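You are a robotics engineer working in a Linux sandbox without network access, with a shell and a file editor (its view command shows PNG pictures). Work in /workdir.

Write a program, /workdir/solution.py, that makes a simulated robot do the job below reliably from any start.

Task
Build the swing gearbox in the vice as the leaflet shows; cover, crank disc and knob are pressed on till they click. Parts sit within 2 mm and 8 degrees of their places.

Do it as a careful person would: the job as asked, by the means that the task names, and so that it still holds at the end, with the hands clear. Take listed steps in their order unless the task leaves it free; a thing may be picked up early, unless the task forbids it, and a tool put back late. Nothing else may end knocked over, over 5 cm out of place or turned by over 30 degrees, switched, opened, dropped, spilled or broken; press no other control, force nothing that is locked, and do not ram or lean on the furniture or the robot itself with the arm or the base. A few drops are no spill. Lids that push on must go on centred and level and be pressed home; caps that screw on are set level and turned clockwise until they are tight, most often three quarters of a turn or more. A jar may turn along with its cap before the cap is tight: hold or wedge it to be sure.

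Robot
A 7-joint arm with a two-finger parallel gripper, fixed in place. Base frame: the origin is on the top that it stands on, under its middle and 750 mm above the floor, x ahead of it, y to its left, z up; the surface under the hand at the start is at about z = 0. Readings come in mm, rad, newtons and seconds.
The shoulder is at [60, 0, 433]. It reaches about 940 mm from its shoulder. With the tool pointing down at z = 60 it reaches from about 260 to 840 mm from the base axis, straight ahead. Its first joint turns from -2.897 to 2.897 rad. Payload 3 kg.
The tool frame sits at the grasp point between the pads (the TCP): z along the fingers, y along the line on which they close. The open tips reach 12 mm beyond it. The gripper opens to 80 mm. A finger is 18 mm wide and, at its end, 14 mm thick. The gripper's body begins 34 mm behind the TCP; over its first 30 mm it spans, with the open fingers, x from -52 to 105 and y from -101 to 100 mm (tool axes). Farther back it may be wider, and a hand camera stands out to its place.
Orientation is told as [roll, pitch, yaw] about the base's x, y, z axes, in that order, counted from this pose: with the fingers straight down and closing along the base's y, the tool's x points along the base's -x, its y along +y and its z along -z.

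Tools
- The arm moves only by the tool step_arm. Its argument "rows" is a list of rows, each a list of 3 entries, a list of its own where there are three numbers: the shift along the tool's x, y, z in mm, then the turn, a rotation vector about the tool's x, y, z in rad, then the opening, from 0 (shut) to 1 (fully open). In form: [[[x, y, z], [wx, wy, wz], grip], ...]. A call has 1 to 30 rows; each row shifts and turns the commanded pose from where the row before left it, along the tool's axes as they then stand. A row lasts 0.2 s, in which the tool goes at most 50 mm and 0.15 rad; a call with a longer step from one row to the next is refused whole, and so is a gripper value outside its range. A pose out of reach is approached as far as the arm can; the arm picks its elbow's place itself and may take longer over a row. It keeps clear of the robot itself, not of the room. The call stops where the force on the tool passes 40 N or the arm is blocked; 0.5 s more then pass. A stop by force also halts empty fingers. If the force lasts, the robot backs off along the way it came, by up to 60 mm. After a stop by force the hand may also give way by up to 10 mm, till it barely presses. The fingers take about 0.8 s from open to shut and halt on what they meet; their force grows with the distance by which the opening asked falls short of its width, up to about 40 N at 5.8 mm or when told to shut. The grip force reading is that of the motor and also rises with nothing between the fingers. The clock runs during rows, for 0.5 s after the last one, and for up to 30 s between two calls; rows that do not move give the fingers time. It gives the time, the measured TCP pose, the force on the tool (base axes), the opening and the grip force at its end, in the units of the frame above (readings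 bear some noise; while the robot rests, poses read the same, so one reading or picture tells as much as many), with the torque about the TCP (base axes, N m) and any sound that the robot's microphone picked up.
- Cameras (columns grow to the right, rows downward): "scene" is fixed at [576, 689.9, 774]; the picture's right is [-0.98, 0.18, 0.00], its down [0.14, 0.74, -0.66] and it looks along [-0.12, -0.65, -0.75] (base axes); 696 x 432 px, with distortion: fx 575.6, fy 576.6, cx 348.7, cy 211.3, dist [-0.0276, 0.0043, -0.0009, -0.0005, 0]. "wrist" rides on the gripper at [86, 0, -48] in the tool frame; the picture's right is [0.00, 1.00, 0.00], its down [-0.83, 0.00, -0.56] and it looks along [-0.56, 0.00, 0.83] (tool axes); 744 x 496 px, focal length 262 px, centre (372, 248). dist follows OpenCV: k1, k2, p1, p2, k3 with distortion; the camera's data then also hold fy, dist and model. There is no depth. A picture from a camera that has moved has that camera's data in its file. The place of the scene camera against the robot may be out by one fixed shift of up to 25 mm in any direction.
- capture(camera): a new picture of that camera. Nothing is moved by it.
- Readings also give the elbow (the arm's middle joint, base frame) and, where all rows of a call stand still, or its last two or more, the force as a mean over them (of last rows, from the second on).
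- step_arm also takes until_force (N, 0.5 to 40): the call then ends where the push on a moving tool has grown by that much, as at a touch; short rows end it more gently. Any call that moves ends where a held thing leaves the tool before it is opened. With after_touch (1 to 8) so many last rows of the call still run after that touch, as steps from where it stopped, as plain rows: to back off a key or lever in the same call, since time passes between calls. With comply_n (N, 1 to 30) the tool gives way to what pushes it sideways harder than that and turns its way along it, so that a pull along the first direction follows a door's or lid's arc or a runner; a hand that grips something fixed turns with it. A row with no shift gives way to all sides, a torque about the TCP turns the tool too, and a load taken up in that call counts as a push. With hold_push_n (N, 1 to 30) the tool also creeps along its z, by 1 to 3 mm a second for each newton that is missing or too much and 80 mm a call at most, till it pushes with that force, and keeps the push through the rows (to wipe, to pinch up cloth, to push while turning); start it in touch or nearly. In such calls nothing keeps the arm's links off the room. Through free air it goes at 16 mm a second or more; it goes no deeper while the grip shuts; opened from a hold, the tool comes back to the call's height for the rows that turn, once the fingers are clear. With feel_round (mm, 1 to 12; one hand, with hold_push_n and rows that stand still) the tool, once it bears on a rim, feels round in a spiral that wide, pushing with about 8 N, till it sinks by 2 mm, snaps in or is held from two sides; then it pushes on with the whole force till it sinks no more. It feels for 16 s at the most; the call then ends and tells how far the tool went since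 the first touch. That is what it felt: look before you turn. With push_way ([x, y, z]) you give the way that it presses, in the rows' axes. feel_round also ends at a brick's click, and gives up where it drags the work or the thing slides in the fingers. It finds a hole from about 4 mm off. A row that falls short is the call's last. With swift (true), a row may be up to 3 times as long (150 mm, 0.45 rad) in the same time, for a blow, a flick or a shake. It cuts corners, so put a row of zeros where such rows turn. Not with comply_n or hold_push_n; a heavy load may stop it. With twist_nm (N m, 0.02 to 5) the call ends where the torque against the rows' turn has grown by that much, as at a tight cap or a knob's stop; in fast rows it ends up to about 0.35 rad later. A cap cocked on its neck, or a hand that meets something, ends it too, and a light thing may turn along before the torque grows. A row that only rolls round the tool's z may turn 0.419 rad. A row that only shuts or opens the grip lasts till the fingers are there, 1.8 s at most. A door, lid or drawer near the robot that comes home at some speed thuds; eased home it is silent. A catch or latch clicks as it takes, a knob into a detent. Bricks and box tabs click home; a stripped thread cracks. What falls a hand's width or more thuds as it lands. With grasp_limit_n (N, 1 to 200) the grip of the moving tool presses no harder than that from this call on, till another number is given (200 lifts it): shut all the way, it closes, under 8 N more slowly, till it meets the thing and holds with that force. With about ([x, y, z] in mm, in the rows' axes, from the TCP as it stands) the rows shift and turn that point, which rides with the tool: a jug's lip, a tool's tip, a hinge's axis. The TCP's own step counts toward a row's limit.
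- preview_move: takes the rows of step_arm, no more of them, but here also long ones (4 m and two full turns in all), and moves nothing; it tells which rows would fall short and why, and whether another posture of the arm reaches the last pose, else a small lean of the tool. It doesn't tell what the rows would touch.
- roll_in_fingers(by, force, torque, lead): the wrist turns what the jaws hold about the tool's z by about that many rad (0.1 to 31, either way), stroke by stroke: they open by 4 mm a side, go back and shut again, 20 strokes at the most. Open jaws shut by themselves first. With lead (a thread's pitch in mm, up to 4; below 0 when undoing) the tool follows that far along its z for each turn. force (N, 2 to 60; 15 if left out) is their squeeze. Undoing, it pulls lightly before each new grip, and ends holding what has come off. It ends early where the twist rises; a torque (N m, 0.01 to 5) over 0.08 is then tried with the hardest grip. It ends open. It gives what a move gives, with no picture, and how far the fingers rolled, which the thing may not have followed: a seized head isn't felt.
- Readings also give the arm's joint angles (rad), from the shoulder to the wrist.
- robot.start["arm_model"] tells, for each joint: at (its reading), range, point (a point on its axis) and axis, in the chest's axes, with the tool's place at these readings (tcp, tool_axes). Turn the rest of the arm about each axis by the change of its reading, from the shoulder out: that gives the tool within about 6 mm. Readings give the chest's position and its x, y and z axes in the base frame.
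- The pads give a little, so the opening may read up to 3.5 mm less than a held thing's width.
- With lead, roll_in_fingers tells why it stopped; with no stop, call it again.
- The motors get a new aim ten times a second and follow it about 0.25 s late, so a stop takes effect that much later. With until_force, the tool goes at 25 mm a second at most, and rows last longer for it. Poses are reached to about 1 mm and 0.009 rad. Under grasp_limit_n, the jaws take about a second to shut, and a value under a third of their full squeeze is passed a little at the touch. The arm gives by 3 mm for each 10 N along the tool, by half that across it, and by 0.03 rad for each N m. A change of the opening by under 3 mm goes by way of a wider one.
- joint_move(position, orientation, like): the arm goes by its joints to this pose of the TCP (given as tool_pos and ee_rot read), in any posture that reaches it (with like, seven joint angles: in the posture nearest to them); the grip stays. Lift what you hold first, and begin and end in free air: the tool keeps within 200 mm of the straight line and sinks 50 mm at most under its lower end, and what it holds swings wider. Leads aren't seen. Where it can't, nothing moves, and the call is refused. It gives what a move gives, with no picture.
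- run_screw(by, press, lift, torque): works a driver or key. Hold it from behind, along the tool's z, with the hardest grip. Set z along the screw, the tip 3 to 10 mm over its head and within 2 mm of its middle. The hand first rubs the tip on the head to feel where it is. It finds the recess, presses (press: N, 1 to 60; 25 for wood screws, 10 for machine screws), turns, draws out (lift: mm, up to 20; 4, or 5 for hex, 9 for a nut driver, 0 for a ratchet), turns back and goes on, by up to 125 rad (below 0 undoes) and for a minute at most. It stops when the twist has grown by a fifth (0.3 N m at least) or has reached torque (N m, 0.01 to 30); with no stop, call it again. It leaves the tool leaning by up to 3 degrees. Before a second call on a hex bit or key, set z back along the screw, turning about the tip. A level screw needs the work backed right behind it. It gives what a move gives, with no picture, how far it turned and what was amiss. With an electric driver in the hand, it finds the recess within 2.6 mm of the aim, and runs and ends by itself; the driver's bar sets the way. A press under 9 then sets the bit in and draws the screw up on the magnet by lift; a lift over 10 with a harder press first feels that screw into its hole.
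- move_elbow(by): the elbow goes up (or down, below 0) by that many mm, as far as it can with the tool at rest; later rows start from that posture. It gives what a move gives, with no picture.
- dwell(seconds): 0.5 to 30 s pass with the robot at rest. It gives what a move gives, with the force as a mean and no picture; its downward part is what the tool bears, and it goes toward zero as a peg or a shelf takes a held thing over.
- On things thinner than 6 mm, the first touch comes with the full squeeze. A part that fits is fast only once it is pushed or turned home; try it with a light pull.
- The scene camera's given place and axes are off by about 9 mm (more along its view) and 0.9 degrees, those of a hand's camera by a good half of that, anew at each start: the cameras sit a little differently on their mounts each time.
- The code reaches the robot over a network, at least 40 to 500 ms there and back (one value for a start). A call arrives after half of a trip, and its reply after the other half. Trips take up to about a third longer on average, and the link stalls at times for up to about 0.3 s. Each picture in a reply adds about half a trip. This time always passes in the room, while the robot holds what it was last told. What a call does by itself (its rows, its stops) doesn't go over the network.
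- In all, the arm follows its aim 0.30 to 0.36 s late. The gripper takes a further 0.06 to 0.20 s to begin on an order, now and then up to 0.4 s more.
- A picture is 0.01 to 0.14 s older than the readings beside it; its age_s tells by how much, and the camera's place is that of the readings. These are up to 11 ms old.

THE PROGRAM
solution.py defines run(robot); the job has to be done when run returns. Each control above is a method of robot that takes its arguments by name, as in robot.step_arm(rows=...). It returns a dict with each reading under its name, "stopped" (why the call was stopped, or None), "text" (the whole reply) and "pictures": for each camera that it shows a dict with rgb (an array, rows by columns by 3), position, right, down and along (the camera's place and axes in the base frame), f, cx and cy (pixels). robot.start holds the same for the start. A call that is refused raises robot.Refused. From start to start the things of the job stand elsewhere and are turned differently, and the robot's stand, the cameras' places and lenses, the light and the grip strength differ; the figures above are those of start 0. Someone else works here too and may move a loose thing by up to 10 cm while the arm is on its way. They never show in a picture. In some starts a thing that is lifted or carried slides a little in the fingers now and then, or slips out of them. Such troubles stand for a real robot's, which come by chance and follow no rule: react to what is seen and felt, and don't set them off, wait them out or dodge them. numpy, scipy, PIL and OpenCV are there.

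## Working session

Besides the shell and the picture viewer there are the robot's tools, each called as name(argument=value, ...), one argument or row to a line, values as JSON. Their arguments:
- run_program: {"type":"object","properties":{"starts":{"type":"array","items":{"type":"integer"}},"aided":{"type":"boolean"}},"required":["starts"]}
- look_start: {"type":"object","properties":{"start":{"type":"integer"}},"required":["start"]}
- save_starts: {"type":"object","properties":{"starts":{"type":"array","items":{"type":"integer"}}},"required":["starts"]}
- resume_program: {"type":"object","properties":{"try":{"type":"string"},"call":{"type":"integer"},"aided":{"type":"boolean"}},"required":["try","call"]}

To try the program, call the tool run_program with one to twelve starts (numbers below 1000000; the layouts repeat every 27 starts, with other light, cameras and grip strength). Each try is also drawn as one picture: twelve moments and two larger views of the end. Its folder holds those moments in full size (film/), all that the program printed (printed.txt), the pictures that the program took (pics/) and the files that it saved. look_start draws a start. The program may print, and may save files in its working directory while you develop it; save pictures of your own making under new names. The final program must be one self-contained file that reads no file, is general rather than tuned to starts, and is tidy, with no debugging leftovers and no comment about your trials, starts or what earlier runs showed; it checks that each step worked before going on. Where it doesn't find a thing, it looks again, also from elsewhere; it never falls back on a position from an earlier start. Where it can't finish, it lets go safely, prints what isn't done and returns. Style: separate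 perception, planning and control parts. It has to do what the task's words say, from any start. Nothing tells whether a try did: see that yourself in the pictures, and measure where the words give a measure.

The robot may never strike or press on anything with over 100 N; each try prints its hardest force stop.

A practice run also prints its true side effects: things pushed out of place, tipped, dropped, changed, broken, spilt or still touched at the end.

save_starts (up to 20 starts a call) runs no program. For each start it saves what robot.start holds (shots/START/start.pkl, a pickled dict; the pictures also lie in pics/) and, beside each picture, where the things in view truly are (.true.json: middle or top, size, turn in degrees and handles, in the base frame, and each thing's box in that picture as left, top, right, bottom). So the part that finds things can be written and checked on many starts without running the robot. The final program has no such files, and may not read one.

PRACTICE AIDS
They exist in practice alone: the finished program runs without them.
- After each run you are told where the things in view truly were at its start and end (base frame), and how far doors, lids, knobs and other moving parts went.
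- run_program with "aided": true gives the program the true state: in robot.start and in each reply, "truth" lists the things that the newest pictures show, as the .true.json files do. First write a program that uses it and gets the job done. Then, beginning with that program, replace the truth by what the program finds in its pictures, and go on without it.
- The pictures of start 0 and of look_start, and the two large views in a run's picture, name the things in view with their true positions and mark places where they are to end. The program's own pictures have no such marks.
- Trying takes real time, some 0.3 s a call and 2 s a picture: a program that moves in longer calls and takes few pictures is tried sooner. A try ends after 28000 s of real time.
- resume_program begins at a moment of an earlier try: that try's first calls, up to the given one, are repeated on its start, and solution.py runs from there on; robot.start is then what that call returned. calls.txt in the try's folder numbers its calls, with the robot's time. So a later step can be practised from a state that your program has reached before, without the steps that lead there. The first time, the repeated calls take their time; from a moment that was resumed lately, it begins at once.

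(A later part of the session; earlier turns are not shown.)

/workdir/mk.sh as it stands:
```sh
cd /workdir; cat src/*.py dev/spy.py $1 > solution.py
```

```bash
cd /workdir && sh mk.sh && wc -l src/*.py && cat src/00_geometry.py src/10_models.py
```

```text
  224 src/00_geometry.py
  190 src/10_models.py
  256 src/20_views.py
  206 src/25_parts.py
  100 src/27_workplace.py
  220 src/30_motion.py
  167 src/35_grasps.py
   93 src/40_arm.py
  382 src/50_job.py
 1838 total
"""Builds the swing gearbox in the vice, part by part, as the leaflet shows.

The file has six sections: geometry, models, perception, planning, control and the job.
Lengths are in mm and angles in degrees, except joint angles (rad).
A pose is a 4 x 4 matrix, in the robot's base frame unless said otherwise.
"""
import itertools
from collections import Counter
from dataclasses import dataclass, replace
from functools import cached_property, reduce

import cv2
import numpy as np
from numpy.linalg import inv, norm
from scipy.ndimage import gaussian_filter
from scipy.optimize import least_squares
from scipy.spatial.transform import Rotation


class Setback(Exception):
    """A step did not work; the message says what was seen or felt."""


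class Refusal(Setback):
    """The robot refused an order, and nothing moved."""


# ======================================================================================
# Geometry
# ======================================================================================

def shift(x=0.0, y=0.0, z=0.0):
    pose = np.eye(4)
    pose[:3, 3] = x, y, z
    return pose


def turn(x=0.0, y=0.0, z=0.0):
    """The pose that turns by this rotation vector."""
    pose = np.eye(4)
    pose[:3, :3] = cv2.Rodrigues(np.radians([x, y, z], dtype=float))[0]
    return pose


def carry(pose, points):
    return np.asarray(points) @ pose[:3, :3].T + pose[:3, 3]


def nudged(pose, frame, motion):
    """The pose after three shifts and three turns along and about the axes of a frame."""
    return frame @ shift(*motion[:3]) @ turn(*motion[3:]) @ inv(frame) @ pose


def rotation_between(first, second):
    """The rotation vector (rad) from one pose to another, in the axes of the first."""
    return Rotation.from_matrix(first[:3, :3].T @ second[:3, :3]).as_rotvec()


def tilt_of(pose):
    return np.degrees(np.arccos(np.clip(pose[2, 2], -1, 1)))


def yaw_of(pose):
    return np.degrees(np.arctan2(-pose[0, 1], pose[1, 1]))


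def wrapped(angle):
    return (angle + 180) % 360 - 180


@dataclass(frozen=True)
class Prism:
    """An upright prism with rounded corners; boxes and cylinders are special cases."""
    centre: tuple
    half: tuple
    corner: float
    colour: str
    foot_scale: float = 1.0

    @cached_property
    def rims(self):
        """Points round the bottom rim, those round the top rim, and the outward normals."""
        straight = np.array(self.half[:2]) - self.corner
        spacing = max(1.5, max(self.half[:2]) / 20)
        points, normals = [], []
        for quarter, signs in enumerate([(1, 1), (-1, 1), (-1, -1), (1, -1)]):
            start, end = straight * signs, straight * (-signs[1], signs[0])
            steps = max(5, round(self.corner)) if self.corner else 0
            for angle in np.pi / 2 * (quarter + np.arange(steps) / max(steps, 1)):
                normals.append(np.array([np.cos(angle), np.sin(angle)]))
                points.append(start + self.corner * normals[-1])
            angle = np.pi / 2 * (quarter + 1)
            for point in np.linspace(start, end, int(np.ceil(norm(end - start) / spacing)), False):
                normals.append(np.array([np.cos(angle), np.sin(angle)]))
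                points.append(point + self.corner * normals[-1])
        points, normals = (np.pad(rows, ((0, 0), (0, 1))) for rows in (points, normals))
        rise = np.array([0, 0, self.half[2]])
        return self.centre + points * self.foot_scale - rise, self.centre + points + rise, normals

    def depth(self, eye, rays, shrink=0.0):
        """How far rays run till they meet the prism, or inf. The first axis holds x, y and z."""
        half = np.float32(self.half * np.array([self.foot_scale, self.foot_scale, 1]) - shrink)
        x, y, z = (eye[i] - np.float32(self.centre[i]) for i in range(3))
        spans = [(-z / rays[2], half[2] / abs(rays[2]))]
        if self.corner == self.half[0]:
            flat = rays[0] ** 2 + rays[1] ** 2
            inside = half[0] ** 2 * flat - (x * rays[1] - y * rays[0]) ** 2
            spans.append((-(x * rays[0] + y * rays[1]) / flat,
                          np.copysign(np.sqrt(abs(inside)), inside) / flat))
        else:
            spans += [(-x / rays[0], half[0] / abs(rays[0])), (-y / rays[1], half[1] / abs(rays[1]))]
        enters = reduce(np.maximum, (middle - reach for middle, reach in spans))
        leaves = reduce(np.minimum, (middle + reach for middle, reach in spans))
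        return np.where((enters <= leaves) & (leaves > 0), enters, np.inf)


def box(xs, ys, zs, colour, corner=0.0):
    spans = np.array([xs, ys, zs], float)
    return Prism(tuple(spans.mean(1)), tuple(np.ptp(spans, axis=1) / 2), corner, colour)


def cylinder(radius, zs, colour, at=(0, 0), foot_scale=1.0):
    half = (radius, radius, (zs[1] - zs[0]) / 2)
    return Prism((*at, (zs[0] + zs[1]) / 2), half, radius, colour, foot_scale)


def spot(radius, z, colour, at=(0, 0)):
    return cylinder(radius, (z, z), colour, at)


class Shape:
    """Solid prisms, and flat marks on them. Marks at z = 0 face down, the others up.

    `outlined` limits the solids whose edges are looked for in pictures to so many first ones.
    """

    def __init__(self, solids, marks=(), outlined=None):
        self.solids, self.marks, self.outlined = list(solids), list(marks), solids[:outlined]
        self.centres = np.array([solid.centre for solid in solids])
        self.halves = np.array([solid.half for solid in solids])
        self.corners = np.array([solid.corner for solid in solids])
        self.low = (self.centres - self.halves).min(0)
        self.high = (self.centres + self.halves).max(0)
        self.bounds = box(*zip(self.low, self.high), None)
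        self.middle = np.average(self.centres, axis=0, weights=self.halves.prod(1))
        self.points = np.vstack([rim for solid in solids for rim in solid.rims[:2]])
        self.radius = norm(self.points - self.middle, axis=1).max()

    def distance(self, points, limit):
        """The signed distance of each point from the solids, up to a limit."""
        result = np.full(points.shape[:-1], float(limit))
        near = ((points > self.low - limit) & (points < self.high + limit)).all(-1)
        excess = np.abs(points[near][:, None] - self.centres) - self.halves
        flat = self._beyond(excess[..., 0] + self.corners, excess[..., 1] + self.corners)
        result[near] = self._beyond(flat - self.corners, excess[..., 2]).min(1, initial=limit)
        return result

    def render(self, eye, rays):
        """How far each ray runs to the shape, and the number of the colour that it meets."""
        depth, colour = np.float32(np.inf), np.int8(0)
        for piece in self.solids + [mark for mark in self.marks if mark.colour]:
            own = piece.depth(eye, rays, 0.0 if piece.half[2] else -0.01)
            colour = np.where(own < depth, np.int8(PALETTE.index(piece.colour)), colour)
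            depth = np.minimum(own, depth)
        return depth, colour

    @staticmethod
    def _beyond(a, b):
        return np.hypot(np.maximum(a, 0), np.maximum(b, 0)) + np.minimum(np.maximum(a, b), 0)


@dataclass(frozen=True, eq=False)
class Body:
    """A shape at a pose."""
    shape: Shape
    pose: np.ndarray

    @property
    def middle(self):
        return carry(self.pose, self.shape.middle)

    @property
    def points(self):
        return carry(self.pose, self.shape.points)

    def at(self, pose):
        return Body(self.shape, pose)


def distance_to(bodies, points, limit):
    """The signed distance of each point from the nearest body, up to a limit."""
    return np.min([body.shape.distance(carry(inv(body.pose), points), limit)
                   for body in bodies], axis=0)


def rays_in(poses, eye, rays):
    """An eye and its rays in the frame of a pose, or of each of a stack of poses."""
    inverse = inv(poses).astype(np.float32)
    return (np.moveaxis(inverse[..., :3, :] @ np.float32([*eye, 1])[:, None], -2, 0),
            np.moveaxis(inverse[..., :3, :3] @ np.float32(rays).T, -2, 0) + np.float32(1e-12))


def render(bodies, eye, rays):
    """How far each ray runs to the first body, and the number of the colour that it meets."""
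    depth, colour = np.full(len(rays), np.inf, np.float32), np.zeros(len(rays), np.uint8)
    for body in bodies:
        own_eye, own_rays = rays_in(body.pose, eye, rays)
        near = np.flatnonzero(body.shape.bounds.depth(own_eye, own_rays) < depth)
        own_depth, own_colour = body.shape.render(own_eye, own_rays[:, near])
        colour[near] = np.where(own_depth < depth[near], own_colour, colour[near])
        depth[near] = np.minimum(own_depth, depth[near])
    return depth, colour


def in_sight(points, eye, bodies):
    """Tells for each point whether the line from it to the eye passes all bodies."""
    seen = np.ones(len(points), bool)
    for body in bodies:
        lines = rays_in(body.pose, eye, points - eye)
        for solid in body.shape.solids:
            seen &= solid.depth(*lines, shrink=0.2) > 1
    return seen


# ======================================================================================
# Models: the sizes of the workplace, the parts and the hand
# ======================================================================================

# How the parts' materials look in the shade and in full light: redness, blueness and
# brightness (see View.tones), and the spread of the first two.
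MATERIALS = {
    'black': ((0.05, -0.15, 2.8, 0.11), (-0.02, 0.04, 4.6, 0.02)),
    'white': ((0.0, -0.15, 3.8, 0.08), (-0.01, 0.0, 5.45, 0.02)),
    'cream': ((0.08, -0.22, 4.0, 0.05), (0.01, -0.06, 5.4, 0.02)),
    'steel': ((0.03, -0.15, 4.0, 0.08), (0.0, -0.02, 5.3, 0.03)),
    'polished': ((0.03, -0.15, 4.0, 0.08), (0.0, -0.02, 5.3, 0.03)),
    'grey': ((-0.02, -0.07, 3.9, 0.04), (-0.03, 0.03, 5.1, 0.02)),
    'brass': ((0.22, -0.82, 3.3, 0.15), (0.24, -0.6, 5.3, 0.11)),
    'red': ((0.85, -0.35, 3.0, 0.13), (0.65, -0.2, 4.7, 0.11)),
    'yellow': ((0.3, -0.85, 4.2, 0.15), (0.1, -0.45, 5.2, 0.15)),
    'hole': ((0.0, -0.05, 2.2, 0.1), (0.0, 0.0, 3.0, 0.06)),
    'hollow': ((0.0, -0.08, 3.4, 0.06), (-0.02, -0.03, 4.6, 0.03)),
}
VIVID = ('brass', 'red', 'yellow')
FLOOR_TONES = (-0.22, -0.11, 4.5)
VICE_BLUENESS = 0.1
PALETTE = (None, *MATERIALS, 'bore', 'wood', 'green', 'blue', 'paper')


def walls(outer, inner, zs, colour):
    """Four boxes that fill the space between two rectangles of these half sizes."""
    return [side for s in (1, -1) for side in (
        box((s * inner[0], s * outer[0]), (-inner[1], inner[1]), zs, colour),
        box((-inner[0], inner[0]), (s * inner[1], s * outer[1]), zs, colour))]


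def peg(at, radius, height, pin_radius, pin_top):
    return [cylinder(radius, (8, height), 'wood', at),
            cylinder(pin_radius, (height, pin_top), 'wood', at)]


# The tray's frame lies on the table under its middle: x towards the vice's handle, y towards
# the leaflet. The vice has a frame of its own, which nearly matches the tray's.
TRAY_FLOOR = 8.0
TRAY_INSIDE = (214, 94)
TRAY = Shape(
    [box((-220, 220), (-100, 100), (0, TRAY_FLOOR - 0.1), 'wood'),
     box((-214, 214), (-94, 94), (4, TRAY_FLOOR), 'green'),
     *walls((220, 100), TRAY_INSIDE, (4, 13), 'wood'),
     *peg((-115, -55), 5, 18, 2, 21), *peg((-115, 5), 7, 14, 2, 21),
     *peg((-115, 60), 6, 14, 3, 20), *peg((-175, 20), 7, 16, 2.5, 22),
     *peg((-175, -48), 10, 14, 2.5, 22), *peg((120, -50), 7, 14, 3.5, 19),
     *peg((175, -50), 6, 14, 2.5, 20),
     box((119, 129), (22, 58), (8, 16), 'wood'), box((161, 171), (22, 58), (8, 16), 'wood')],
    [box((-214, 214), (-94, 94), (12.7, 12.7), None)], outlined=0)
VICE = Shape(
    [box((-59.5, 59.5), (-35.7, 35.7), (10, 27.2), 'blue'),
     box((36, 52), (-30, 30), (28, 42), 'blue'), box((-52, -36), (-30, 30), (28, 42), 'blue'),
     box((52, 66), (-4, 4), (31, 39), 'steel'), box((66, 76), (-9, 9), (26, 44), 'steel'),
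     box((-31, 7), (25, 40), (37, 55), 'grey'), box((-36, 36), (-25, 25), (28, 32), 'grey', 7),
     *walls((36, 25), (33, 22), (32, 62), 'grey'),
     cylinder(2.5, (32, 44), 'grey', (11, 0)), cylinder(2, (32, 39.5), 'grey', (-13, 0))],
    [box((-36.1, 36.1), (-25.1, 25.1), (61.7, 61.7), None, 8),
     box((-33, 33), (-22, 22), (61.7, 61.7), None, 5)], outlined=1)
ROOM = Shape([box((-900, 900), (-400, 440), (-100, 0), 'wood'),      # table
              box((-900, 900), (440, 600), (0, 1200), None),         # wall
              box((-900, 900), (70, 440), (612, 1200), None)])       # shelves
STAND = Shape([box((-220, 175), (-150, 250), (0, 140), 'black')])
LEAFLET = Shape([box((-210, 210), (0, 300), (-30, 0), 'paper')])
LUMP = Shape([cylinder(25, (0, 25), None)])                          # a thing that was only felt
LEAFLET_SLOPE = 62
HEAP_HEIGHT = 60


@dataclass(frozen=True, eq=False)
class Part:
    """A part. Its frame is at the middle of its foot, with z along its bore."""
    name: str
    shape: Shape
    rack: tuple            # its place on the tray's pegs
    seat: tuple            # its place in the finished gearbox, in the vice's frame
    entries: tuple         # heights in the vice's frame at which it meets its pins or shafts
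    width: float           # its width between the fingers that fit it
    tips: float            # height of the fingertips over its foot for fitting it
    let_go: float = None   # height at which it is left to slide home, if the hand can't follow
    clicks: bool = False
    keyed: bool = False    # its turn about z matters
    flat_sided: bool = False
    reversible: bool = False
    lean: float = 0.0      # lean of the hand that keeps a finger off the housing's wall
    squeeze: float = 40.0

    @property
    def hover(self):
        """The height in the vice's frame at which it is brought over its seat."""
        return max(self.entries[0] + 12, 74)

    @property
    def lowest(self):
        """The height in the vice's frame down to which the hand takes it."""
        return self.let_go or self.seat[2]

    @cached_property
    def core(self):
        """The solids that are of its main material."""
        solids = self.shape.solids
        return Shape([solid for solid in solids if solid.colour == solids[0].colour])


WASHER = Part(
    'thrust washer',
    Shape([cylinder(7.7, (0, 3), 'brass')], [spot(3.6, 0, 'bore'), spot(3.6, 3, 'bore')]),
    rack=(-115, -55, 18), seat=(11, 0, 32), entries=(44.5,), width=16, tips=-0.2,
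    let_go=41.5, reversible=True, lean=7)
GEAR = Part(
    'crank gear',
    Shape([cylinder(18.2, (0, 6), 'cream'), cylinder(6.4, (6, 26.5), 'cream'),
           cylinder(4, (26.5, 39.6), 'steel')], [spot(2.9, 0, 'bore')]),
    rack=(-175, -48, 14), seat=(11, 0, 35), entries=(44.5,), width=8, tips=28.5)
SHAFT = Part(
    'clutch shaft',
    Shape([cylinder(5.8, (0, 10), 'black'), cylinder(3, (10, 54.6), 'polished')]),
    rack=(-115, 5, 14), seat=(-13, 0, 32), entries=(39.5,), width=6, tips=40)
WHEEL = Part(
    'worm wheel',
    Shape([cylinder(15.3, (0, 8), 'red')], [spot(3.2, 0, 'bore'), spot(3.2, 8, 'bore')]),
    rack=(-175, 20, 16), seat=(-13, 0, 42), entries=(88,), width=30, tips=1,
    let_go=63.5, reversible=True)
SPRING = Part(
    'clutch spring',
    Shape([cylinder(5.3, (0, 10.7), 'steel')], [spot(3.9, 0, 'hollow'), spot(3.9, 10.7, 'hollow')]),
    rack=(-115, 60, 14), seat=(-13, 0, 50), entries=(88,), width=11.5, tips=3,
    let_go=61.5, reversible=True, squeeze=20)
COVER = Part(
    'gearbox cover',
    Shape([box((-36, 36), (-25, 25), (0, 5), 'grey', 8),
           box((-20, 20), (22, 25), (5, 9), 'grey'), box((-20, 20), (-25, -22), (5, 9), 'grey')],
          [spot(3.7, 5, 'bore', (-13, 0)), spot(4.9, 5, 'bore', (11, 0)),
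           spot(3, 5, 'yellow', (-27, 0))]),
    rack=(145, 40, 16), seat=(0, 0, 62), entries=(88, 76), width=50, tips=1,
    clicks=True, keyed=True, flat_sided=True)
DISC = Part(
    'crank disc',
    Shape([cylinder(10.8, (0, 10.5), 'black'), cylinder(1.75, (10.5, 15.8), 'steel', (7.6, 0))],
          [spot(4.3, 0, 'hole')]),
    rack=(120, -50, 14), seat=(11, 0, 68), entries=(76,), width=22, tips=4.8,
    clicks=True, keyed=True)
KNOB = Part(
    'pull knob',
    Shape([cylinder(6.4, (0, 9), 'white'), cylinder(8.5, (9, 12), 'white', foot_scale=0.77),
           cylinder(8.5, (12, 19.8), 'white')], [spot(4, 0, 'hollow')]),
    rack=(175, -50, 14), seat=(-13, 0, 79), entries=(88,), width=17, tips=8,
    clicks=True)
PARTS = (WASHER, GEAR, SHAFT, WHEEL, SPRING, COVER, DISC, KNOB)     # in the leaflet's order


def vice_with(parts):
    """One shape for the vice with these parts on their seats."""
    def seated(pieces, part):
        return [replace(piece, centre=tuple(np.add(piece.centre, part.seat))) for piece in pieces]

    solids = [solid for part in parts for solid in seated(part.shape.solids, part)]
    marks = seated(COVER.shape.marks, COVER) if COVER in parts else VICE.marks
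    return Shape(solids + VICE.solids, marks, len(solids) + len(VICE.outlined))


# The hand, in the tool's frame, as stacks of cross-sections: (z, x from, x to, y from, y to).
# A finger's y counts from its pad.
FULL_OPENING = 80.0
TIP = 12.3
FINGER = ((TIP, -5.5, 5.5, 0, 14.2), (11.1, -7.9, 7.9, 0, 14.2), (8.5, -9, 9, 0, 14.3),
          (-5.4, -9, 9, 0, 14.8), (-5.5, -9, 9, 7, 14.8), (-22, -10, 10, 14, 25),
          (-36, -10.5, 10.5, 0, 27))
HAND = (((-34, -19, 19, -101, 101), (-120, -28, 28, -104, 104), (-155, -34, 34, -108, 108)),
        ((-59, -53, -28, -50, 50), (-100, -53, -28, -50, 50)),
        ((-62, 98, 104, -16, 16), (-77, 75, 111, -16, 16), (-86, 70, 116, -16, 16),
         (-102, 30, 95, -16, 16)))
FINGERS_DOWN = turn(y=180)


def hand_sections(opening):
    """The corners of the cross-sections of both fingers, then those of the rest of the hand."""
    def corners(stack):
        return np.array([[(x0, y0, z), (x1, y0, z), (x1, y1, z), (x0, y1, z)]
                         for z, x0, x1, y0, y1 in stack], float)
    finger = corners(FINGER) + (0, opening / 2, 0)
    return [finger, finger * (1, -1, 1)] + [corners(stack) for stack in HAND]


def tool_turn(yaw, pitch=0.0):
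    """A tool's turn. Yaw is where its camera faces; pitch swings the fingers that way."""
    return turn(z=yaw) @ turn(y=-pitch) @ FINGERS_DOWN
```

```bash
cd /workdir && cat src/30_motion.py src/35_grasps.py
```

```text
# ======================================================================================
# Planning
# ======================================================================================

class Kinematics:
    """The arm's joints, from the model that the robot gives at the start."""

    def __init__(self, start):
        model = start['arm_model']
        chest = shift(*start['chest position'])
        chest[:3, :3] = np.transpose(start['chest axes'])
        self.home = np.array(model['at'])
        self.low, self.high = np.transpose(model['range'])
        self.points = carry(chest, model['point'])
        self.axes = np.array(model['axis']) @ chest[:3, :3].T
        self.axes /= norm(self.axes, axis=1, keepdims=True)
        self.tool = chest @ shift(*model['tcp'])
        tool_axes = chest[:3, :3] @ np.transpose(model['tool_axes'])
        self.tool[:3, :3] = Rotation.from_matrix(tool_axes).as_matrix()

    def forward(self, joints):
        """The tool's pose, a point on each joint's axis, and those axes."""
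        links = np.tile(np.eye(4), (7, 1, 1))
        links[:, :3, :3] = Rotation.from_rotvec(self.axes * (joints - self.home)[:, None]).as_matrix()
        links[:, :3, 3] = self.points - np.einsum('nij,nj->ni', links[:, :3, :3], self.points)
        links = np.array(list(itertools.accumulate(links, np.matmul)))
        points = np.einsum('nij,nj->ni', links[:, :3, :3], self.points) + links[:, :3, 3]
        return links[-1] @ self.tool, points, np.einsum('nij,nj->ni', links[:, :3, :3], self.axes)

    def solve(self, pose, joints, may_swivel=False):
        """The joints near these that reach the pose; or None."""
        joints, ease = np.array(joints, float), np.array([1, 1, may_swivel, 1, 1, 1, 1])
        for _ in range(30):
            tool, points, axes = self.forward(joints)
            error = np.r_[(pose - tool)[:3, 3] / 1000, tool[:3, :3] @ rotation_between(tool, pose)]
            if abs(error).max() < 1e-4:
                return joints
            jacobian = np.hstack([np.cross(axes, tool[:3, 3] - points) / 1000, axes]).T * ease
            step = ease * (np.linalg.solve(jacobian @ jacobian.T + 1e-5 * np.eye(6), error) @ jacobian)
            joints += step * min(1, 0.5 / abs(step).max())
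        return None

    def reach(self, pose, swivel):
        """The joints for a pose with the elbow up and swung aside by `swivel`; or None."""
        bearing = np.arctan2(pose[1, 3], pose[0, 3])
        roll = bearing - np.radians(yaw_of(pose))
        joints = self.solve(pose, [bearing - swivel, 0.5, swivel, 2.1, 0, 0.7, roll])
        if joints is not None:
            middle = (self.low[6] + self.high[6]) / 2
            joints[6] = middle + np.radians(wrapped(np.degrees(joints[6] - middle)))
        return joints

    def spare(self, joints):
        """How far the joint that is nearest to its limit is from it."""
        return min((joints - self.low).min(), (self.high - joints).min())

    def balls(self, joints):
        """Centres and radii of balls that enclose the elbow, the forearm and the wrist."""
        _, p, a = self.forward(joints)
        balls = [(p[2], 62), (p[3] + 55 * a[3], 72), (p[3] - 55 * a[3], 72), (p[4], 64),
                 (p[6] - 150 * a[6], 58), (p[6] - 75 * a[6], 56)]
        balls += [(p[4] - back * a[4], 62) for back in (180, 240, 300)]
        balls += [(p[4] - back * a[4] + 72 * a[5], 57) for back in (0, 60, 120, 180)]
        return [np.array(column) for column in zip(*balls)]


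def skin(stack, spacing):
    """Points all over a stack of four-cornered cross-sections."""
    def between(a, b):
        return np.linspace(a, b, int(np.ceil(norm(b - a, axis=-1).max() / spacing)) + 1)
    face = between(between(*stack[0][:2]), between(*stack[0][:1:-1])).reshape(-1, 3)
    rings = np.vstack([between(a, b)[1:] for a, b in zip(stack, stack[1:])])
    return np.vstack([face] + [between(ring[i - 1], ring[i])[1:] for ring in rings for i in range(4)])


FINGER_SKIN = skin(hand_sections(0)[0], 2.5)
HAND_SKIN = np.vstack([skin(stack, 7) for stack in hand_sections(0)[2:]])
AMPLE = 12.0        # more room than this is never asked for
HUB = (0, -70, 0)   # over this point of the tray the hand is free to turn
EASY = 0.8          # the greatest strain on the arm where there is a choice
CRUISE = 135.0      # a height of the tool at which it clears the gearbox


def hand_room(tool, opening, scene):
    """The room between the hand and the scene; the hand's body is granted 4 mm extra."""
    finger = FINGER_SKIN + (0, opening / 2, 0)
    points = carry(tool, np.vstack([HAND_SKIN, finger, finger * (1, -1, 1)]))
    distances = distance_to(scene, points, AMPLE + 4)
    distances[:len(HAND_SKIN)] -= 4
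    return distances.min()


class Router:
    """Finds postures and ways for the arm that keep it off the scene."""

    def __init__(self, kinematics, tray):
        self.kinematics = kinematics
        self.hub = carry(tray.pose, HUB)

    def arm_room(self, joints, scene):
        centres, radii = self.kinematics.balls(joints)
        return (distance_to(scene, centres, 150) - radii).min()

    def posture(self, tools, scene):
        """The least strain with which the arm passes through some poses, and its first joints."""
        least, best = np.inf, None
        for swivel in (0, 0.3, -0.3, 0.6, -0.6, 0.9, -0.9, 1.2, -1.2):
            if abs(swivel) >= least:
                break
            postures = [self.kinematics.reach(tool, swivel) for tool in tools]
            if any(joints is None for joints in postures) or (abs(np.diff(postures, axis=0)) > 1).any():
                continue
            room = min(self.arm_room(joints, scene) for joints in postures)
            spare = min(map(self.kinematics.spare, postures))
            strain = abs(swivel) + max(0, 50 - room) / 20 + 5 * max(0, 0.25 - spare)
            if room > AMPLE and spare > 0.08 and strain < least:
                least, best = strain, postures[0]
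        return least, best

    def strain(self, tools, scene):
        return self.posture(tools, scene)[0]

    def route(self, joints, goals, opening, load, scene):
        """The stops (pose, joints) on a free way to the first of some poses that follow closely.

        `load` holds points of the held part, in the tool's frame.
        """
        def room(posture):
            tool = self.kinematics.forward(posture)[0]
            carried = distance_to(scene, carry(tool, load), AMPLE).min(initial=AMPLE)
            return min(hand_room(tool, opening, scene), self.arm_room(posture, scene), carried)

        def fit_for_stop(posture):
            return posture is not None and self.kinematics.spare(posture) > 0 and room(posture) > 9

        def free(first, last):
            needed = 0.8 * min(room(first), room(last)) - 0.3
            postures = np.linspace(first, last, int(abs(last - first).max() / 0.04) + 3)
            return all(room(posture) > min(needed, needed / 0.8) for posture in postures[1:-1])

        def over(place, height, roll):
            """The stop with the fingers straight down at a place and the last joint at `roll`."""
            bearing = np.degrees(np.arctan2(place[1], place[0]))
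            pose = shift(*place[:2], height) @ tool_turn(bearing)
            _, posture = self.posture([pose], scene)
            if posture is None:
                return pose, None
            return pose @ turn(z=np.degrees(roll - posture[6])), np.r_[posture[:6], roll]

        def lifted(pose, posture, height):
            higher = shift(z=height - pose[2, 3]) @ pose
            return [(higher, self.kinematics.solve(higher, posture, True))] if height > pose[2, 3] + 3 else []

        def ways():
            yield []
            for height in (CRUISE - 40, CRUISE, CRUISE + 35, CRUISE + 80):
                up, down = lifted(start, joints, height), lifted(goal, last, height)
                yield up + down
                halfway = (start + goal)[:2, 3] / 2
                yield up + [over(halfway, height, (joints[6] + last[6]) / 2)] + down
                yield up + [over(self.hub, height, posture[6]) for posture in (joints, last)] + down

        start, goal = self.kinematics.forward(joints)[0], goals[0]
        _, last = self.posture(goals, scene)
        for way in ways() if last is not None else ():
            postures = [joints, *(posture for _, posture in way), last]
            if all(map(fit_for_stop, postures[1:-1])) and all(map(free, postures, postures[1:])):
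                return [*way, (goal, last)]
        raise Setback('there is no free way for the arm')


CAMERA = shift(86, 0, -49) @ turn(y=-34.2) @ turn(z=90)     # the wrist camera in the tool's frame


def cautious_scene(tray):
    """What may be in the way while only the tray has been seen."""
    leaflets = [Body(LEAFLET, tray.pose @ shift(x, 172) @ turn(x=LEAFLET_SLOPE)) for x in (-120, 120)]
    return [tray, Body(VICE, tray.pose), Body(ROOM, tray.pose), Body(STAND, np.eye(4)), *leaflets]


def survey_poses(router, tray, scene, spread=0.0):
    """Poses that show the whole workplace, turned in enough ways to calibrate the camera."""
    wishes = ((0, -60, 270, 270, -20), (40, 110, 240, 270, -10), (150, -30, 230, 165, -22),
              (-20, -90, 190, 90, 4), (-150, -30, 230, 15, -22))
    poses = []
    for x, y, z, yaw, pitch in wishes:
        eye = tray.pose @ shift(x * (1 + spread), y * (1 + spread), z)
        options = (eye @ turn(z=swing) @ tool_turn(yaw, pitch) @ shift(*-CAMERA[:3, 3])
                   for swing in (0, 15, -15, 30, -30, 50, -50))
        poses += itertools.islice((pose for pose in options
                                   if hand_room(pose, FULL_OPENING, scene) >= AMPLE
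                                   and router.strain([pose], scene) < EASY), 1)
    return sorted(poses, key=lambda pose: router.posture([pose], scene)[1][6])


def viewing_pose(router, target, tool, eyes, scene, hiders):
    """A pose not far from `tool` that shows a point from another side than these eyes; or None."""
    def direction(eye):
        return (eye - target) / norm(eye - target)

    def cost(pose):
        ray = direction(carry(pose, CAMERA[:3, 3]))
        novelty = min([0.75] + [norm(ray - direction(eye)) for eye in eyes])
        way = norm((pose - tool)[:3, 3]) / 300 + norm(rotation_between(tool, pose)) / 2
        return way + pose[2, 3] / 40 - 8 * novelty

    around = target + cylinder(7, (0, 0), None).rims[0]
    options = [shift(*target[:2], height) @ tool_turn(yaw_of(tool) + swing) @ shift(*offset)
               for height in (100, 125, 150, 180) for swing in range(0, 360, 30)
               for offset in ((15, 0), (-70, 95), (-70, -95), (-50, 45), (-50, -45), (-45, 0))]
    for least_seen, pose in itertools.product((0.6, 0.3, 0), sorted(options, key=cost)):
        right, down, along = carry(inv(pose @ CAMERA), target)
        if (max(abs(right), 1.6 * abs(down)) < along
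                and in_sight(around, carry(pose, CAMERA[:3, 3]), hiders).mean() >= least_seen
                and hand_room(pose, FULL_OPENING, scene) >= AMPLE
                and router.strain([pose], scene) < EASY):
            return pose
    return None


# ---- Grasps --------------------------------------------------------------------------

APPROACH = 35.0     # the last stretch to a part is straight
LEAST_ROOM = 0.6
PAD_MIDDLE = 3.5


@dataclass(frozen=True, eq=False)
class Grasp:
    """The poses of the tool and of the part as it is taken, and the fingers' openings."""
    tool: np.ndarray
    part_pose: np.ndarray
    width: float
    opening: float
    for_fitting: bool


def way_in(tool):
    """The poses before a grasp, at it, and after it."""
    return [tool @ shift(z=-APPROACH), tool, shift(z=APPROACH) @ tool]


def best_opening(tool, width, scene):
    """The room on the way in and out with the best opening, and that opening."""
    way = [tool, tool @ shift(z=-12), shift(z=15) @ tool, *way_in(tool)[::2]]
    best = (-np.inf, 0.0)
    for gap in (2.5, 4, 6):
        room = AMPLE
        for pose in way:
            room = min(room, hand_room(pose, width + 2 * gap, scene))
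            if room < LEAST_ROOM:
                return best
        best = max(best, (min(room, gap) + 0.1 * (room + gap), width + 2 * gap))
    return best


def fitting_pose(part, vice, height, offset=(0, 0)):
    """The pose of a held part over its seat. One that leans comes down from that side."""
    aside = part.lean / 35 * max(0, height - part.entries[0] - 2)
    x, y = np.add(part.seat[:2], offset)
    return vice.pose @ shift(x - aside, y, height) @ turn(y=-part.lean)


def fitting_grasp(part, pose, vice, router, scene):
    """A grasp from straight above in which an upright part can be fitted; or None."""
    def hold(spin, rise=0.0):
        return shift(z=part.tips + rise + TIP) @ tool_turn(spin)

    if tilt_of(pose) > 1:
        return None
    spins = range(0, 360, 180 if part.flat_sided else 10)
    ends = {spin: [fitting_pose(part, vice, height) @ hold(spin)
                   for height in (part.lowest, part.hover)] for spin in spins}
    rooms = {spin: hand_room(ends[spin][0], part.width - 1, scene) for spin in spins}
    ends = {spin: router.posture(ends[spin], scene) for spin in spins
            if rooms[spin] > min(4.5, max(rooms.values()) - 0.2)}
    for rise in (0.0, 0.9, 1.5):
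        options = []
        for spin in ends if part.keyed else spins:
            tool = pose @ hold(spin, rise)
            room, opening = best_opening(tool, part.width, scene)
            strain, joints = router.posture(way_in(tool), scene) if room > 0 else (np.inf, None)
            for end in [spin] if part.keyed else ends:
                end_strain, end_joints = ends[end]
                if strain + end_strain < np.inf:
                    merit = (room + 0.3 * min(rooms[end], 6) - 3 * (strain + end_strain)
                             - 0.2 * abs(joints[6] - end_joints[6]))
                    part_pose = pose @ turn(z=spin - end)
                    options.append((merit, Grasp(tool, part_pose, part.width, opening, True)))
        if options:
            return max(options, key=lambda option: option[0])[1]
    return None


def pinch(part, hold):
    """The width of a part between the pads in a hold, and the length along which they touch."""
    heights = np.arange(0.25, part.shape.high[2], 0.5)
    x, _, z = carry(inv(hold), heights[:, None] * (0, 0, 1)).T
    inside = 9 - np.max([abs(x), abs(z - PAD_MIDDLE), 0.57 * (abs(x) + z - PAD_MIDDLE)], axis=0)
    widths = np.max([2 * (solid.centre[1] + solid.half[1]) * (abs(heights - solid.centre[2]) < solid.half[2])
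                     for solid in part.shape.solids], axis=0)
    width = widths[inside > -2].max(initial=0)
    return width, 0.5 * np.sum((inside > 1.5) & (widths == width))


PITCHES = np.array([tool_turn(0, pitch) for pitch in range(-60, 47, 2)])
HAND_CORNERS = np.vstack(hand_sections(0)[2:]).reshape(-1, 3)
FINGER_CORNERS = hand_sections(0)[0].reshape(-1, 3)


def setting_down(part, held):
    """The cost and the tool's pose over the table that leave a held part most nearly upright."""
    ups = PITCHES[:, 2, :3]
    touching = np.max(-ups @ carry(held, part.shape.points).T, axis=1)
    heights = np.max([touching, np.max(-ups @ FINGER_CORNERS.T, axis=1) + 1,
                      np.max(-ups @ HAND_CORNERS.T, axis=1) + 9], axis=0)
    rising = ups @ held[:3, 2]
    tilts = np.degrees(np.arccos(np.clip(abs(rising) if part.reversible else rising, -1, 1)))
    costs = tilts + 2 * (heights - touching) ** 2 + 2 * (heights - touching)
    return costs.min(), shift(z=heights[costs.argmin()]) @ PITCHES[costs.argmin()]


def at_rest(body, floor):
    """The pose of a body once it has tipped onto its nearest end or side, on a floor this high."""
    tilt, hinge = tilt_of(body.pose), np.cross((0, 0, 1), body.pose[:3, 2])
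    hinge *= (90 * round(tilt / 90) - tilt) / (norm(hinge) + 1e-9)
    pivot = shift(*min(body.points, key=lambda point: point[2]))
    tipped = body.at(nudged(body.pose, pivot, (0, 0, 0, *hinge)))
    return shift(z=floor - tipped.points[:, 2].min()) @ tipped.pose


def turning_grasp(part, pose, vice, router, scene, closing=None):
    """The grasp in which a part can be set down most nearly upright; or None.

    With `closing`, the fingers have to close along that direction.
    """
    if not part.flat_sided:
        axis, tilt = pose[:3, 2], tilt_of(pose)
        towards = np.degrees(np.arctan2(axis[1], axis[0]))
        spin = 0 if 5 < tilt < 175 else (yaw_of(vice.pose) - towards) * np.sign(axis[2])
        pose = shift(*pose[:3, 3]) @ turn(z=towards) @ turn(y=tilt) @ turn(z=spin)
    spins = [pose @ turn(z=spin) for spin in range(0, 360, 180 if part.flat_sided else 15)]
    if closing is not None:
        spins = [max(spins, key=lambda spin: spin[:3, 1] @ closing)]
    options = []
    for pitch in range(-180, 180, 4):
        turns = np.array(spins) @ tool_turn(0, pitch)
        frames = np.array(spins)[(turns[:, 2, 2] < -0.45) & (abs(turns[:, 2, 1]) < 0.45)]
        places = itertools.product(np.arange(-6, part.shape.high[2] + 7, 2.5), (0, 2.5, 5, 7))
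        for height, aside in places if len(frames) else ():
            hold = shift(-aside * np.sign(pitch), 0, height) @ tool_turn(0, pitch) @ shift(z=-PAD_MIDDLE)
            width, length = pinch(part, hold)
            tools = frames @ hold
            tools = tools[np.min(tools[:, 2, :3] @ HAND_CORNERS.T + tools[:, 2, 3:], axis=1) > 5]
            if len(tools) and length >= min(4, part.shape.high[2] / 3):
                cost = setting_down(part, inv(hold))[0] + 40 / length
                options += [(cost + 4 * tool[2, 2], tool, width) for tool in tools]
    best, least = None, np.inf
    for cost, tool, width in sorted(options, key=lambda option: option[0]):
        if cost > least - 2:
            break
        room, opening = best_opening(tool, width, [*scene, Body(part.shape, pose)])
        if room > 0 and cost + 8 / room < least and router.strain(way_in(tool), scene) < 1.3:
            best, least = Grasp(tool, pose, width, opening, False), cost + 8 / room
    return best


def free_spot(part, held, tray, router, scene):
    """The tool's pose that sets a held part down before the tray, with room to take it anew."""
    _, down = setting_down(part, held)
    swings = [down, shift(z=20) @ PITCHES[0], shift(z=36) @ PITCHES[-1]]
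    sweep = np.array([*shift(z=15) @ PITCHES[::13], *shift(z=70) @ PITCHES[::-13]])
    least, best = np.inf, None
    places = itertools.product((-220, -170, -280), (0, -70, 70, -140, 140, -210, 210))
    for (y, x), yaw in itertools.product(places, range(0, 360, 45)):
        frame = tray.pose @ shift(x, y) @ turn(z=yaw)
        tools = [shift(z=AMPLE) @ frame @ swing for swing in swings]
        if (least > 0 and all(norm((body.pose - frame)[:2, 3]) > 65 for body in scene)
                and all(hand_room(tool, FULL_OPENING, scene) > AMPLE - 2 for tool in tools)
                and (strain := router.strain(frame @ sweep, scene)) < least):
            least, best = strain, frame @ down
    if best is None:
        raise Setback('there is no free spot on the table')
    note('free spot', least, (inv(tray.pose) @ best)[:2, 3], yaw_of(inv(tray.pose) @ best))
    return best
```

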